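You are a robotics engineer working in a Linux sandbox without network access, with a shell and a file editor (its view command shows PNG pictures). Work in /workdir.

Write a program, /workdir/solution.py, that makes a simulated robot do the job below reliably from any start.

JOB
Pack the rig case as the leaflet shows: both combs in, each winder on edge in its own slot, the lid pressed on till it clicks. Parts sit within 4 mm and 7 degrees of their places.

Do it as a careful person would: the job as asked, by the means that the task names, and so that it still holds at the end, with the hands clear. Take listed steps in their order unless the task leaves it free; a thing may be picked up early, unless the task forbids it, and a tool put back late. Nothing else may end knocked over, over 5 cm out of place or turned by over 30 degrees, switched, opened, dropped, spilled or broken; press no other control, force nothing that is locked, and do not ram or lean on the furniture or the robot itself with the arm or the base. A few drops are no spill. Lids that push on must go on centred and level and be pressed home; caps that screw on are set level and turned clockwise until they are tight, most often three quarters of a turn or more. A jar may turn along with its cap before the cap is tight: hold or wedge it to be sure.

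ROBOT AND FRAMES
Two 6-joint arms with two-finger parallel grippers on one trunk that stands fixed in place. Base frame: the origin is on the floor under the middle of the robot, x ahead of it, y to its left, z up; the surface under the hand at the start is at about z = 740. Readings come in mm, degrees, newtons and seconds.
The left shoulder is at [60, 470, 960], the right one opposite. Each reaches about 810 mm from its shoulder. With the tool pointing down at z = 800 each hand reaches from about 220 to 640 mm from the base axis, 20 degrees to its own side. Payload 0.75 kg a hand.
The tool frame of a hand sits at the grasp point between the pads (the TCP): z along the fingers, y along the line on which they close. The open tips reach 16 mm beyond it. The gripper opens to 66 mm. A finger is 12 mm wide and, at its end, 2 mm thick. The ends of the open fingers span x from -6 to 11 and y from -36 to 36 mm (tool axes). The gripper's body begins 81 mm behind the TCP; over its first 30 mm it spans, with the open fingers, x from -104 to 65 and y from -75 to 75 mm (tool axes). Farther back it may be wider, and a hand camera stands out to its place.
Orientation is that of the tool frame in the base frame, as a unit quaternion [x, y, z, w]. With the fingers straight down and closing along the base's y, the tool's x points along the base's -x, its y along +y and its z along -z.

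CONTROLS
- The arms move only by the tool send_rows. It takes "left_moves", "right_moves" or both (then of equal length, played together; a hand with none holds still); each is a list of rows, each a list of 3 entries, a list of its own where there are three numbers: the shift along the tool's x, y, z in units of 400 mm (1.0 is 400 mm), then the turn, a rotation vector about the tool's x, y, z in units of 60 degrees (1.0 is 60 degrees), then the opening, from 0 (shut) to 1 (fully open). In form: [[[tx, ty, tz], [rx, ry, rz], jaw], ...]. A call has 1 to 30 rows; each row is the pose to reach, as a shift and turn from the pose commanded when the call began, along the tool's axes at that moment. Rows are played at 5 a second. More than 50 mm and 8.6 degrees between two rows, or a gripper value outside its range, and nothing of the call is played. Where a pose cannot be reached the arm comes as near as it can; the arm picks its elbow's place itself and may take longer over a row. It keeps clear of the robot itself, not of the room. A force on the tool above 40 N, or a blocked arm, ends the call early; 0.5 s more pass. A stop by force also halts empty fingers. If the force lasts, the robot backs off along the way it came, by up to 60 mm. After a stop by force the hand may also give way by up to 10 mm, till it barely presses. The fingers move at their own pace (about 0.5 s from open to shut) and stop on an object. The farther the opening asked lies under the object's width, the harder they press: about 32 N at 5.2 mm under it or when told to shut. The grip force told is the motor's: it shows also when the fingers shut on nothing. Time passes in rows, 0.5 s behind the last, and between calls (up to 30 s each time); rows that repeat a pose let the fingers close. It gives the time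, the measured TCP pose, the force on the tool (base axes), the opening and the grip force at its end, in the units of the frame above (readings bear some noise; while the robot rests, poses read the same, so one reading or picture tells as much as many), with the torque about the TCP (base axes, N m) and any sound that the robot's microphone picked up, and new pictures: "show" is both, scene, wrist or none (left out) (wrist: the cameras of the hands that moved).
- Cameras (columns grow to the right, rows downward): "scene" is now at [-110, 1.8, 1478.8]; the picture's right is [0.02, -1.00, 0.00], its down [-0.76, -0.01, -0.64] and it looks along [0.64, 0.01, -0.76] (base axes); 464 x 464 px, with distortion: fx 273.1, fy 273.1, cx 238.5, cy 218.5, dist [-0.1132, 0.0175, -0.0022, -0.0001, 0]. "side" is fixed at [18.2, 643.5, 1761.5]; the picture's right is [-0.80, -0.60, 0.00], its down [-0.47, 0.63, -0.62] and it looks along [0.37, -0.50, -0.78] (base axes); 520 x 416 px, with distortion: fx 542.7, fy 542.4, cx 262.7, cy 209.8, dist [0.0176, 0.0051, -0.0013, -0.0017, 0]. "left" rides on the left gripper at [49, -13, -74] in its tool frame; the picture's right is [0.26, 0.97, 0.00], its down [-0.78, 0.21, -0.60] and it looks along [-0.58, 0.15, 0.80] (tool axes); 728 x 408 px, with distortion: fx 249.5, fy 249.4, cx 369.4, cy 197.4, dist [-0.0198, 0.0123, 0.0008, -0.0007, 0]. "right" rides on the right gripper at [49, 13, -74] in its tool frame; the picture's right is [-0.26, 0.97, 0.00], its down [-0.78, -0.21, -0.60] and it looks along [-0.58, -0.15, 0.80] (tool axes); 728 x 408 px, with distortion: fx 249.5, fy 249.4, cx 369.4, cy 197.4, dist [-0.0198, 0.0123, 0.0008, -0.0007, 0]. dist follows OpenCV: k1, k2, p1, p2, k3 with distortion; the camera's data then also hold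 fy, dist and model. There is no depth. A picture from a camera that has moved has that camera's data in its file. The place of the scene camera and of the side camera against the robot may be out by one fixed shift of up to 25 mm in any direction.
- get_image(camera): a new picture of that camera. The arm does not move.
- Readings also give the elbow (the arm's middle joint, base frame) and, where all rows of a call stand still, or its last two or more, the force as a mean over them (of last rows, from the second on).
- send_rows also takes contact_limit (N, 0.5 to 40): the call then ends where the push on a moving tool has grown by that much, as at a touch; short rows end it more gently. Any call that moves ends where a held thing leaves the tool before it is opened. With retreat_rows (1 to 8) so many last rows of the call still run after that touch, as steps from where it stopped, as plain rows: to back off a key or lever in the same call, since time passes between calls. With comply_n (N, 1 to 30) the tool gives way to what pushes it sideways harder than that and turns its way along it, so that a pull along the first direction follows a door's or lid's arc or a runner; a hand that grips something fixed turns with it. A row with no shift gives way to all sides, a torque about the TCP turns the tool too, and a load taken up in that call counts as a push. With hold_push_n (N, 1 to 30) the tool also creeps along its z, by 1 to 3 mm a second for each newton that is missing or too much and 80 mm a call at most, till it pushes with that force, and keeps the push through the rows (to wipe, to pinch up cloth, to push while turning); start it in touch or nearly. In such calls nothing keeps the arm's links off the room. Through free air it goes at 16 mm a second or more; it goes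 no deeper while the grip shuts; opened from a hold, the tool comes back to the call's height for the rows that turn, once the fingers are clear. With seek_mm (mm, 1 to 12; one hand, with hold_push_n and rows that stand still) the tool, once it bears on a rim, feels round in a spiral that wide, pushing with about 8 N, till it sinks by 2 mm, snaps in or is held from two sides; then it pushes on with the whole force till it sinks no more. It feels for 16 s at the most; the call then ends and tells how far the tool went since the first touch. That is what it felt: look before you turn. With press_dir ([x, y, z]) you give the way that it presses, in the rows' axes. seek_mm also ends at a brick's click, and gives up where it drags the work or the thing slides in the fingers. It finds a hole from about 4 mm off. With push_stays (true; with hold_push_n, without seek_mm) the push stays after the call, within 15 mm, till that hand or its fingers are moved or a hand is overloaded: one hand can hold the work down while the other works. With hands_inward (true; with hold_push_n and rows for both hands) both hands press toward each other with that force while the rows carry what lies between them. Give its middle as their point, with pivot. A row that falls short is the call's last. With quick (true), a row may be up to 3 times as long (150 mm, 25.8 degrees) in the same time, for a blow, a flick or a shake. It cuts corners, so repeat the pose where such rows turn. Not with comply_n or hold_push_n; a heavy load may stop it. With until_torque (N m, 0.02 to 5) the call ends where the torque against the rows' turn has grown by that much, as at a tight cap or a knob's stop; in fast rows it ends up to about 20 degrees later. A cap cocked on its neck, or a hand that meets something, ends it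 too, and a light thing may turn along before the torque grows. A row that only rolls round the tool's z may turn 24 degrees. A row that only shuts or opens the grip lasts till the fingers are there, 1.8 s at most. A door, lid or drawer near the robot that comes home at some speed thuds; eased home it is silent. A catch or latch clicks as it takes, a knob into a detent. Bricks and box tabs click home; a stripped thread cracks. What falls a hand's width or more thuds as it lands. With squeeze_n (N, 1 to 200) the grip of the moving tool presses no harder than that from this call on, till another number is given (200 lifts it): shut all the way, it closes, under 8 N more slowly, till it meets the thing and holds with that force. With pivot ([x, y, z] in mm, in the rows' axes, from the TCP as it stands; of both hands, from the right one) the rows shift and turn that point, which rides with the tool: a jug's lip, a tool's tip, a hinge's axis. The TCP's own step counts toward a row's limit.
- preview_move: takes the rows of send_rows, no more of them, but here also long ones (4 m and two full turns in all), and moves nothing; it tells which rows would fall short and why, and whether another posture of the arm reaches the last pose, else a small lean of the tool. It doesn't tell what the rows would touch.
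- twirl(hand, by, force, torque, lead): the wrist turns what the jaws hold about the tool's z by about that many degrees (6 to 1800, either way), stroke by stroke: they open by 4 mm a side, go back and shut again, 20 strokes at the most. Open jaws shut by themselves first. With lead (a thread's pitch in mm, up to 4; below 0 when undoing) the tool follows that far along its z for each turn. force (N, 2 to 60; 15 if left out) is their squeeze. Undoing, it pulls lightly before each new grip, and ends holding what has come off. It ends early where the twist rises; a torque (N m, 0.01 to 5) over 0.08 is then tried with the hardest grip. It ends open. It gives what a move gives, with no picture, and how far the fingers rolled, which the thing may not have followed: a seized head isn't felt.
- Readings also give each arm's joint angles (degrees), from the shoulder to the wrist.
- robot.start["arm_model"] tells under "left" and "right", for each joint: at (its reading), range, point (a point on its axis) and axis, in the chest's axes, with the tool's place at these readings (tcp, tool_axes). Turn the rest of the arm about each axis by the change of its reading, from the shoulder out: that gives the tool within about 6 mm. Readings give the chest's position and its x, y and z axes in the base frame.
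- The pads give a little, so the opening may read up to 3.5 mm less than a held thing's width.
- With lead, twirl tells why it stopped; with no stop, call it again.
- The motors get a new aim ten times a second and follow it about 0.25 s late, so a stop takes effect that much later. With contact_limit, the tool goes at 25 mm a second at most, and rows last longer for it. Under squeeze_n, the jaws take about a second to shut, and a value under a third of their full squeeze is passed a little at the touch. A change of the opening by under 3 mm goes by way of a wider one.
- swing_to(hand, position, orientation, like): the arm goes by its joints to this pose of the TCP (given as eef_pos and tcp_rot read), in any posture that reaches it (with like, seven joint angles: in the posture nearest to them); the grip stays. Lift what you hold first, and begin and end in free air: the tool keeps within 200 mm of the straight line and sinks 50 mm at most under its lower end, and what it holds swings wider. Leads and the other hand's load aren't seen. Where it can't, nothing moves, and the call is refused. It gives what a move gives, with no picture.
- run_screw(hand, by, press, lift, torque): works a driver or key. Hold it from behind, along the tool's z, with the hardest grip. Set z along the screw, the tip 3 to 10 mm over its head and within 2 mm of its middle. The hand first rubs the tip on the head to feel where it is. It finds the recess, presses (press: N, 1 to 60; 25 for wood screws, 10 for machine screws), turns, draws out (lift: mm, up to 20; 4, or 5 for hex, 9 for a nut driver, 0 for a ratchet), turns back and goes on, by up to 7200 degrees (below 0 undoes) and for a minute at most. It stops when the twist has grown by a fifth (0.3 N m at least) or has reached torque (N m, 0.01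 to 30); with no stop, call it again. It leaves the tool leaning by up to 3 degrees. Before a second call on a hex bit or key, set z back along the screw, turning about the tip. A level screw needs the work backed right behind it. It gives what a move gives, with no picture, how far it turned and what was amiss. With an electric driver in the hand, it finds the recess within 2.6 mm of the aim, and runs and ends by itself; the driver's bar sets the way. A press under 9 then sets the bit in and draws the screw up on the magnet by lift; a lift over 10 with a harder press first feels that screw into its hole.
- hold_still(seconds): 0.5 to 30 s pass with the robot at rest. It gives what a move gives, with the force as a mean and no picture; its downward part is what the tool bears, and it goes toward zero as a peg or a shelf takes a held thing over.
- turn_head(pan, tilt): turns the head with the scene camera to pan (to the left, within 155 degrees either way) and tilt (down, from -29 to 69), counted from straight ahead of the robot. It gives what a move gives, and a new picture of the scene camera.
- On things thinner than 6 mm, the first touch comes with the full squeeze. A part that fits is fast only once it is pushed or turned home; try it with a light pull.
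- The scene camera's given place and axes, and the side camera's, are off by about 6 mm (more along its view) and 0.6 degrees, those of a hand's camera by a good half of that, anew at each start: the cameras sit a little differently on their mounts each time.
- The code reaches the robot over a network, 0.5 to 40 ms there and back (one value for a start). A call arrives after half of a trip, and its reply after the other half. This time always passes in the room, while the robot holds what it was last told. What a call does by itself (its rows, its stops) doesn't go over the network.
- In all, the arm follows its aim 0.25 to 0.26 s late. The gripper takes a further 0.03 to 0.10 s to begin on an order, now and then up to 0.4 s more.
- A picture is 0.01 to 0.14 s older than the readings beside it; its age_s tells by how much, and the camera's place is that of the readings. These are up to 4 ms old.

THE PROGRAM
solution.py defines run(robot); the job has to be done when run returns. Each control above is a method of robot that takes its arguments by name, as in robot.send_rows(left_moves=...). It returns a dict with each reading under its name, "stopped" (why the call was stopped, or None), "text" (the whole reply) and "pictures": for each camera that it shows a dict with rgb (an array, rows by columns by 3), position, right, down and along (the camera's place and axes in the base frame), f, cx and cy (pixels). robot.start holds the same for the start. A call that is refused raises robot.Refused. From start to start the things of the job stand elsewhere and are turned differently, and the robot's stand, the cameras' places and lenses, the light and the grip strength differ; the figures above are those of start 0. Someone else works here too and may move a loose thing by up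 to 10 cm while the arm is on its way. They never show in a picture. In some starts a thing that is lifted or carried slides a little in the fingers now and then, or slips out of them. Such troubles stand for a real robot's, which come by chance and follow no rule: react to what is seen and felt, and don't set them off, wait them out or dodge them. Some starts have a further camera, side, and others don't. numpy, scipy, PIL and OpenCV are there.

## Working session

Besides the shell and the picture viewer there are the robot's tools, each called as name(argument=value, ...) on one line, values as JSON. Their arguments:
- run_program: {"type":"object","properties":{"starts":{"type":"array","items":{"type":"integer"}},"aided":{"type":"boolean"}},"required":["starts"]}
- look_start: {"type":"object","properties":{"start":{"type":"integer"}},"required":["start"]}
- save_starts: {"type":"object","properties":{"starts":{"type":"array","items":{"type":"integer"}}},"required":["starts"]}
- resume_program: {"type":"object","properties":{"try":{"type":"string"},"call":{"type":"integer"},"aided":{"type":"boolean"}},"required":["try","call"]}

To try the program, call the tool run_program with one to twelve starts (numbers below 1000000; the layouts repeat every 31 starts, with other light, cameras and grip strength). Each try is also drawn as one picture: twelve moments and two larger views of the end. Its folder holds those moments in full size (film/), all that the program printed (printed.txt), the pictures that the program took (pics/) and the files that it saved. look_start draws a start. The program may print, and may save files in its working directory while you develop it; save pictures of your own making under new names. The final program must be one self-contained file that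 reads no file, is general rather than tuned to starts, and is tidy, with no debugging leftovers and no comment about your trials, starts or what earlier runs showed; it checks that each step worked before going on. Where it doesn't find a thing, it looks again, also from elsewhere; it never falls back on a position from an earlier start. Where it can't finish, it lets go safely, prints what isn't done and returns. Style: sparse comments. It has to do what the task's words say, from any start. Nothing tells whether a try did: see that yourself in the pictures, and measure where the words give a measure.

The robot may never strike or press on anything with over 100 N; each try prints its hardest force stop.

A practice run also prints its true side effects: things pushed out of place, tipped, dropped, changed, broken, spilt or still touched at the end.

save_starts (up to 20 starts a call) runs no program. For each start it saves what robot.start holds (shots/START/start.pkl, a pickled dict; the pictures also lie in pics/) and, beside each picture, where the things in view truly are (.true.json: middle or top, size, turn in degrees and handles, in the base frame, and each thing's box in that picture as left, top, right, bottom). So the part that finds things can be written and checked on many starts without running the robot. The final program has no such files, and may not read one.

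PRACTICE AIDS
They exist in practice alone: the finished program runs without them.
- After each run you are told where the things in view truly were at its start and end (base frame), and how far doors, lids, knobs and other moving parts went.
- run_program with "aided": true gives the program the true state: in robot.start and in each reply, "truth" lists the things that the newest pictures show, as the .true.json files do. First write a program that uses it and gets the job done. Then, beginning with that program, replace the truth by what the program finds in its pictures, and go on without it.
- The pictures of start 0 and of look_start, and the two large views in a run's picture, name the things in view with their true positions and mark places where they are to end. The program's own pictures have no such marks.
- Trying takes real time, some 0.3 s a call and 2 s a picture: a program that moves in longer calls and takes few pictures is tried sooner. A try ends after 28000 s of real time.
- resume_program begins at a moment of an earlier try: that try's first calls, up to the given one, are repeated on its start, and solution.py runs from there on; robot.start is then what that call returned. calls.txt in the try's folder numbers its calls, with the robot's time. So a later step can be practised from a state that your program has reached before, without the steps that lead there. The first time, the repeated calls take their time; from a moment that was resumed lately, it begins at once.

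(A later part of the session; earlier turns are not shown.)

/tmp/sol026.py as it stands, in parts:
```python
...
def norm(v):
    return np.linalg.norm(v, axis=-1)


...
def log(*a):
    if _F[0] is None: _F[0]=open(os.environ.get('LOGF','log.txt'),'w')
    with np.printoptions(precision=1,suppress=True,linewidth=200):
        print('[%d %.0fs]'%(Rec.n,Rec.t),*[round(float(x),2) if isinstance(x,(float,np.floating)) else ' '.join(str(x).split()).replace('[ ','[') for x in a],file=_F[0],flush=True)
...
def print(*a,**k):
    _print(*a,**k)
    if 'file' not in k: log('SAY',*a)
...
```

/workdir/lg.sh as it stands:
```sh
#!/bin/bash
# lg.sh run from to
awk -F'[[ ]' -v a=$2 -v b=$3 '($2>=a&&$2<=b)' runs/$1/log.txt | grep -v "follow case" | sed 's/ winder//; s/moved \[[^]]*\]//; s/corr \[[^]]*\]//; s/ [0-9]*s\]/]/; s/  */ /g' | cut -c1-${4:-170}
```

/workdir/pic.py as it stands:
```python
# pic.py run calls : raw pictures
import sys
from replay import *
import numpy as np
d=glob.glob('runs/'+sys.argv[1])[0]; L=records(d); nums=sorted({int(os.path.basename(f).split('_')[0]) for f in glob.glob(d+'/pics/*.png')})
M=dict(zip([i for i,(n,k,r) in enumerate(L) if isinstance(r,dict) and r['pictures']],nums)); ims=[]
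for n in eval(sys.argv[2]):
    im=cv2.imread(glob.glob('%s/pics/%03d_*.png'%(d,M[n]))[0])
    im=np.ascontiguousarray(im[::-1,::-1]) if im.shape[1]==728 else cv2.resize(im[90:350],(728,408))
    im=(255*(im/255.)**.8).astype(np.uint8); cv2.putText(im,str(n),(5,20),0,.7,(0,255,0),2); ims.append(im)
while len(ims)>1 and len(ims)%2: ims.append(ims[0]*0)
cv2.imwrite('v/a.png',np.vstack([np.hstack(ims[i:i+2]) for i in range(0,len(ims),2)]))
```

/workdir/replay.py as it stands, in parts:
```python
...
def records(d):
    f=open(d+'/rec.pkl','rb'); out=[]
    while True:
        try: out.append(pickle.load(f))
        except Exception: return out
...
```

```bash
cd /workdir && export OMP_NUM_THREADS=1 && python3 - <<'E'
from replay import *
import re
L=records('runs/026_start9329')
for i in list(range(112,125))+list(range(159,176)):
    n,k,r=L[i]
    print(i,len(k.get('left_moves',[])),r['left_eef_pos'],r['left_joint angles'],r['left_ft_force'],r['left_ft_torque'],r['left_grip_width'],'OOR' if 'reach' in r['text'] else '')
E
python3 pic.py 026_start9329 "(113,125,161,177)"
```

```text
112 5 [607.6, 86.0, 821.2] [25.0, 64.2, 0.0, 39.3, 43.1, 58.9, 98.2] [-1.0, 1.7, 3.3] [0.18, 0.12, -0.18] 9.0 
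113 1 [607.5, 86.1, 820.1] [25.0, 64.3, 0.0, 39.4, 43.1, 58.9, 98.2] [0.7, -0.3, 3.3] [0.12, 0.15, -0.19] 8.8 
114 2 [606.8, 82.9, 815.3] [25.3, 65.2, 0.0, 38.3, 43.1, 59.0, 98.6] [-20.5, 10.5, 3.6] [-0.06, -0.07, 0.02] 8.8 
115 2 [608.4, 82.0, 811.8] [25.3, 66.2, 0.0, 37.2, 43.0, 59.0, 98.8] [-20.2, 10.1, 2.9] [-0.15, -0.18, 0.15] 8.8 
116 2 [608.6, 82.0, 807.9] [25.3, 66.8, 0.0, 36.7, 43.0, 59.1, 98.8] [-19.0, 9.1, 3.3] [-0.06, -0.02, 0.06] 8.8 
117 2 [609.5, 81.4, 805.1] [25.3, 67.4, 0.0, 35.9, 42.9, 59.1, 98.9] [-15.7, 6.3, 2.7] [-0.02, 0.0, 0.03] 8.8 
118 2 [608.2, 82.1, 802.0] [25.2, 67.4, 0.0, 36.6, 43.4, 58.8, 98.0] [6.6, -2.6, 2.8] [0.0, 0.17, -0.17] 8.8 
119 2 [608.3, 82.2, 798.9] [25.2, 67.4, 0.0, 37.3, 43.8, 58.0, 97.3] [4.1, -1.3, 3.6] [-0.1, 0.19, -0.27] 8.8 
120 2 [608.8, 81.2, 797.8] [25.2, 67.8, 0.0, 36.9, 44.1, 57.9, 97.2] [-23.3, 11.5, 9.8] [-0.18, -0.14, 0.08] 8.8 
121 2 [608.3, 81.2, 794.2] [25.3, 68.1, 0.0, 36.9, 44.1, 57.8, 97.0] [-2.6, 0.7, 4.2] [-0.19, -0.03, 0.01] 8.8 
122 2 [608.0, 81.6, 792.3] [25.2, 68.1, 0.0, 37.3, 44.3, 57.6, 96.9] [8.2, -3.8, 2.8] [-0.13, 0.18, -0.13] 8.8 
123 1 [608.2, 83.1, 791.4] [25.2, 68.1, 0.0, 37.3, 43.9, 57.6, 96.8] [1.1, -1.2, 2.9] [-0.06, 0.13, -0.04] 18.8 
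124 6 [601.0, 83.5, 831.0] [25.4, 61.9, 0.0, 42.0, 43.2, 58.8, 98.5] [21.2, -10.4, -5.2] [-0.11, -0.14, 0.18] 18.8 
159 1 [607.2, 98.0, 839.9] [27.8, 64.8, 0.0, 28.8, 23.3, 68.8, 114.6] [-20.0, 10.1, 0.0] [-0.15, -0.22, 0.13] 9.0 
160 4 [607.7, 97.1, 822.3] [28.3, 67.0, 0.0, 27.4, 21.9, 68.3, 115.3] [11.7, -5.1, 5.7] [-0.07, 0.19, -0.11] 9.0 
161 1 [607.7, 97.0, 822.2] [28.3, 67.0, 0.0, 27.4, 21.9, 68.3, 115.3] [11.9, -5.2, 4.0] [-0.05, 0.16, -0.09] 9.0 
162 2 [608.0, 96.1, 822.2] [28.3, 67.4, 0.0, 26.5, 21.8, 68.6, 115.3] [-16.8, 9.0, 3.2] [-0.26, -0.13, -0.02] 9.0 
163 2 [608.5, 95.7, 822.5] [28.3, 68.1, 0.0, 25.1, 21.7, 69.4, 115.6] [-18.5, 10.2, 3.9] [-0.25, -0.19, 0.05] 9.0 
164 2 [608.3, 97.4, 818.9] [28.2, 67.9, 0.0, 26.1, 21.9, 68.9, 115.5] [13.7, -6.9, 5.3] [-0.12, 0.17, -0.06] 9.0 
165 2 [607.5, 98.9, 813.5] [28.1, 67.8, 0.0, 27.4, 21.9, 68.1, 115.3] [9.1, -5.8, 3.8] [-0.08, 0.19, -0.03] 9.0 
166 2 [607.8, 99.0, 811.6] [28.1, 67.7, 0.0, 27.9, 21.9, 67.5, 115.3] [15.9, -7.5, 4.6] [-0.13, 0.2, -0.07] 9.0 
167 2 [607.9, 98.8, 811.5] [28.1, 67.7, 0.0, 27.9, 21.9, 67.4, 115.3] [6.0, -2.0, 4.1] [-0.19, 0.21, -0.04] 9.0 
168 2 [608.0, 98.6, 809.4] [28.2, 67.6, 0.0, 28.5, 21.9, 66.8, 115.2] [16.2, -7.0, 5.2] [-0.18, 0.14, -0.04] 9.0 
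169 2 [608.1, 98.5, 809.3] [28.2, 67.6, 0.0, 28.5, 21.9, 66.7, 115.2] [13.5, -5.4, 4.8] [-0.08, 0.23, -0.01] 9.0 
170 2 [608.1, 98.3, 807.5] [28.2, 67.6, 0.0, 29.0, 21.9, 66.2, 115.2] [13.7, -4.7, 4.9] [-0.13, 0.17, -0.01] 9.0 
171 2 [608.2, 98.1, 805.9] [28.3, 67.5, 0.0, 29.4, 21.9, 65.7, 115.3] [14.6, -4.2, 3.6] [-0.1, 0.15, 0.13] 9.0 
172 2 [607.5, 98.3, 801.8] [28.3, 67.4, 0.0, 30.3, 22.0, 64.9, 115.6] [17.5, -7.2, 2.9] [-0.13, 0.13, 0.25] 9.0 
173 2 [607.5, 98.6, 798.1] [28.3, 67.2, 0.0, 31.6, 22.1, 63.7, 115.4] [21.3, -7.3, 4.2] [-0.12, 0.1, 0.2] 9.0 
174 2 [608.0, 98.3, 796.2] [28.3, 67.1, 0.0, 32.1, 22.2, 63.0, 115.1] [21.7, -7.8, 5.4] [-0.16, 0.13, 0.2] 9.0 
175 1 [601.3, 92.2, 795.1] [29.1, 67.2, 0.0, 32.1, 22.2, 63.5, 114.4] [-7.7, 5.5, 2.5] [-0.14, -0.17, 0.13] 19.0 
```

View /workdir/v/a.png

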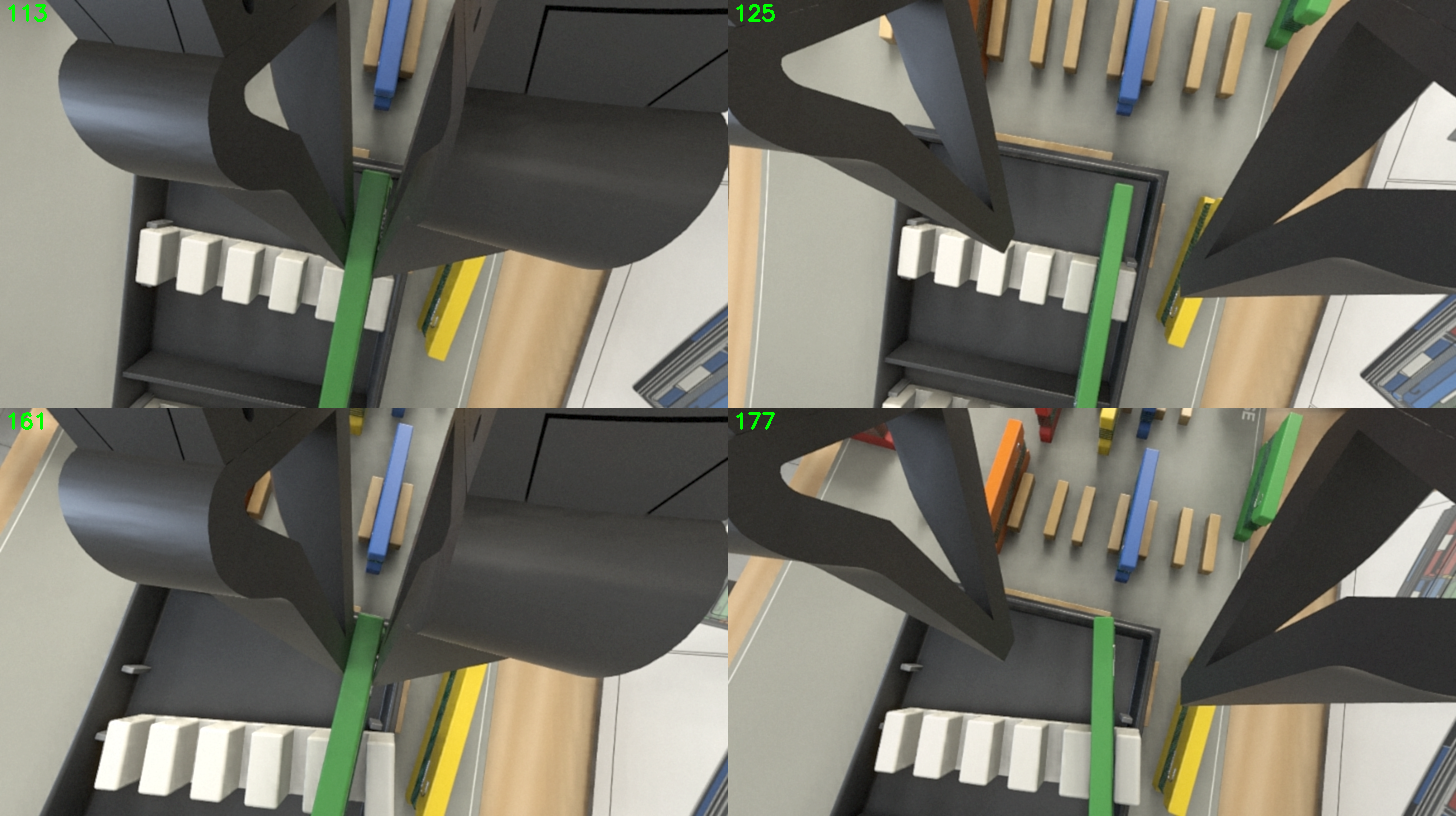

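```bash
cd /workdir && python3 - <<'E'
import glob,re,numpy as np
A=[]
for f in sorted(glob.glob('runs/02[0-6]*/log.txt')+glob.glob('runs/01[89]*/log.txt')):
    want=0
    for l in open(f):
        if 'PLAN' in l: plan=l
        if 'aligned' in l: want=1
        elif want and ' p ' in l:
            want=0; v=np.array(re.findall(r'off \[(.*)\]',l)[0].split(),float); A.append(np.linalg.norm(v[3:]))
            if A[-1]>2.2: print(f[5:-8],l.split()[0],plan.split(' at')[0].split('PLAN')[1],'home' in plan,v)
print(len(A),np.percentile(A,[50,90,99]))
E
./lg.sh 026_start9329 111 115
```

```text
018_start15 [332  short red winder True [-0.1  0.9 27.9  3.6 -0.1 -0.2]
018_start19 [437  short blue winder True [-1.3  0.7 25.7  2.6  0.5  0. ]
018_start21 [452  short blue winder True [-0.1 -0.5 27.9 -3.   0.1 -0.3]
018_start37 [437  short green winder True [-1.2 -0.4 24.9 -3.1 -0.   0.1]
019_start68 [327  short yellow winder True [ 1.9  1.8 28.4 -2.6 -0.6  0.4]
019_start74 [356  short red winder True [-1.9 -1.4 24.2 -2.3  0.6  0.4]
019_start85 [44  comb True [-1.1  2.6 29.   0.5  2.3  0.3]
019_start85 [306  short yellow winder True [ 0.6  0.3 28.4  2.8 -0.6 -0.1]
019_start86 [140  long orange winder True [ 0.1  1.1 25.4  4.5  0.1  0.5]
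019_start86 [462  short blue winder True [-0.4  3.1 24.8  2.8 -0.   1.9]
019_start90 [415  short orange winder True [ 1.4  1.3 27.1 -3.9 -0.1  0.3]
020_start3102 [256  long yellow winder True [-0.1  0.6 30.1 -2.3 -0.   0.2]
020_start3110 [202  long yellow winder True [-1.   0.4 24.9  2.2  0.3  0.4]
025_start6200 [117  long green winder True [ 0.2 -7.7 33.2 -3.2 -0.4 -0.7]
025_start6209 [549  short blue winder True [-0.8 -0.4 25.2  3.5 -0.1  0.2]
025_start6211 [43  comb True [ 1.6  0.7 33.5  0.1 -0.2 -5.7]
025_start6213 [296  short red winder True [ 1.6  1.1 28.3  2.6 -0.4  0.1]
026_start6204 [377  short red winder True [ 1.  -0.6 27.6 -2.7 -0.1 -0.1]
026_start9317 [433  short green winder True [ 0.4  1.1 29.8  2.9 -0.   0.1]
026_start9325 [347  short yellow winder True [ 0.1  1.  27.4  4.4 -0.1  0.2]
026_start9328 [351  short yellow winder True [-1.1 -0.9 25.6  2.8  0.1  0.1]
026_start9328 [516  short green winder True [ 0.  -0.5 26.4 -3.7 -0.2 -0.2]
026_start9329 [113  long green winder True [-0.7  2.2 28.3  5.   0.   0.6]
026_start9329 [388  long green winder True [ 0.7  1.1 28.4  4.6 -0.   0.2]
1167 [0.43588989 0.95078566 3.04551786]
[111] look left n 370 share 0.84 w 9.0
[111] follow long green True 88 0.9 
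[112] aligned off [-0.6 0.9 30.5 0.2 -0. -0.1]
[113] look left n 248 share 0.95 w 8.8
[113] follow comb False 10 1.0 
[113] follow long green True 83 0.86 
[113] p 0.0 f 3.3 w 0 off [-0.7 2.2 28.3 5. 0. 0.6]
[114] p 0.0 f 3.6 w 0 off [-1.5 -1.1 23.6 4.9 0.2 0.5]
[115] p 0.0 f 2.9 w 0 off [0.1 -1.9 20.1 4.9 0.2 0.6]
```

```bash
cd /workdir && export OMP_NUM_THREADS=1 && cp -r src src_027 && python3 final.py && grep -n "#\|open(\|print(\|truth\|import " solution.py | cut -c1-150; python3 -m pyflakes solution.py 2>&1 | head; sed -n '/^class Chart/,/def blobs/p' solution.py; md5sum solution.py
```

```text
unused ['_', '__init__', '__len__', 'run']
long [] lines 1942 False
8:import collections
9:import contextlib
10:import itertools
12:import cv2
13:import numpy as np
14:from scipy import ndimage, optimize
15:from scipy.spatial.transform import Rotation
22:# ---------------------------------------------------------------- geometry
179:# ---------------------------------------------------------------- edge fitting
538:# ---------------------------------------------------------------- the gripper
590:# ---------------------------------------------------------------- the kit
759:# ---------------------------------------------------------------- an arm
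949:# ---------------------------------------------------------------- moving and looking
1184:# ---------------------------------------------------------------- finding things
1460:# ---------------------------------------------------------------- choosing a grasp
1638:# ---------------------------------------------------------------- picking and placing
1839:# ---------------------------------------------------------------- the job
1912:            print(f'{thing.name}: {trouble}')
1937:        print(f'Stopped: {trouble}. Not in place: {left_out or "nothing"}. The lid is not pressed home.')
1939:        print('The case is packed and its lid has clicked.')
python3.13: No module named pyflakes
class Chart:
    """A picture laid flat just above the board; for each paint a cell is unknown (0), without it (1) or with it (2)."""

    STEP, LEVEL = 2, 10.
    GRID = np.moveaxis(np.mgrid[-320:380:STEP, -540:580:STEP], 0, -1) @ np.eye(2, 3) + LEVEL * EZ

    def __init__(self, view):
        self.view, self.eye = view, view.pose[:3, 3]
        pixels = view.project(self.GRID)
        clear = view.sees(self.GRID) & (unit(self.eye - self.GRID)[..., 2] > .5)
        looks = cv2.remap(view.features, pixels.astype(np.float32), None, cv2.INTER_LINEAR)
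        x, y = self.GRID[..., 0], self.GRID[..., 1]
        board = on_board(self.GRID)
        table = clear & ~board & (x > TABLE_EDGE)
        bare = clear & board & ((abs(x) > 85) | (abs(y) > 130)) & (norm(looks[..., 1:]) < .25)
        looks -= np.median(looks[bare], 0) if bare.sum() > 200 else LOOKS[PAINT['board']]
        masks = colour_masks(looks)
        known = clear & ~np.any(list(masks.values()), 0)
        pale, light = norm(looks[..., 1:]) < .18, np.where(clear, looks[..., 0], 1)
        masks['comb'] = pale & (light > .14) & (cv2.morphologyEx(light, cv2.MORPH_TOPHAT, np.ones((21, 21))) > .22)
        masks['paper'] = pale & ~board & (looks[..., 2] < .5 * np.percentile(np.r_[looks[table, 2], .4], 80))
        self.cells = {}
        for paint, mask in masks.items():
            mask = cv2.morphologyEx((mask & clear).astype(np.uint8), cv2.MORPH_OPEN, disc(1))
            mask = cv2.morphologyEx(mask, cv2.MORPH_CLOSE, disc(5 if paint == 'comb' else 3))
            self.cells[paint] = np.where(mask, 2, known).astype(np.uint8)

    def blobs(self, paint):
ed813d36accc42f0f930d72bbf9a8124  solution.py
```

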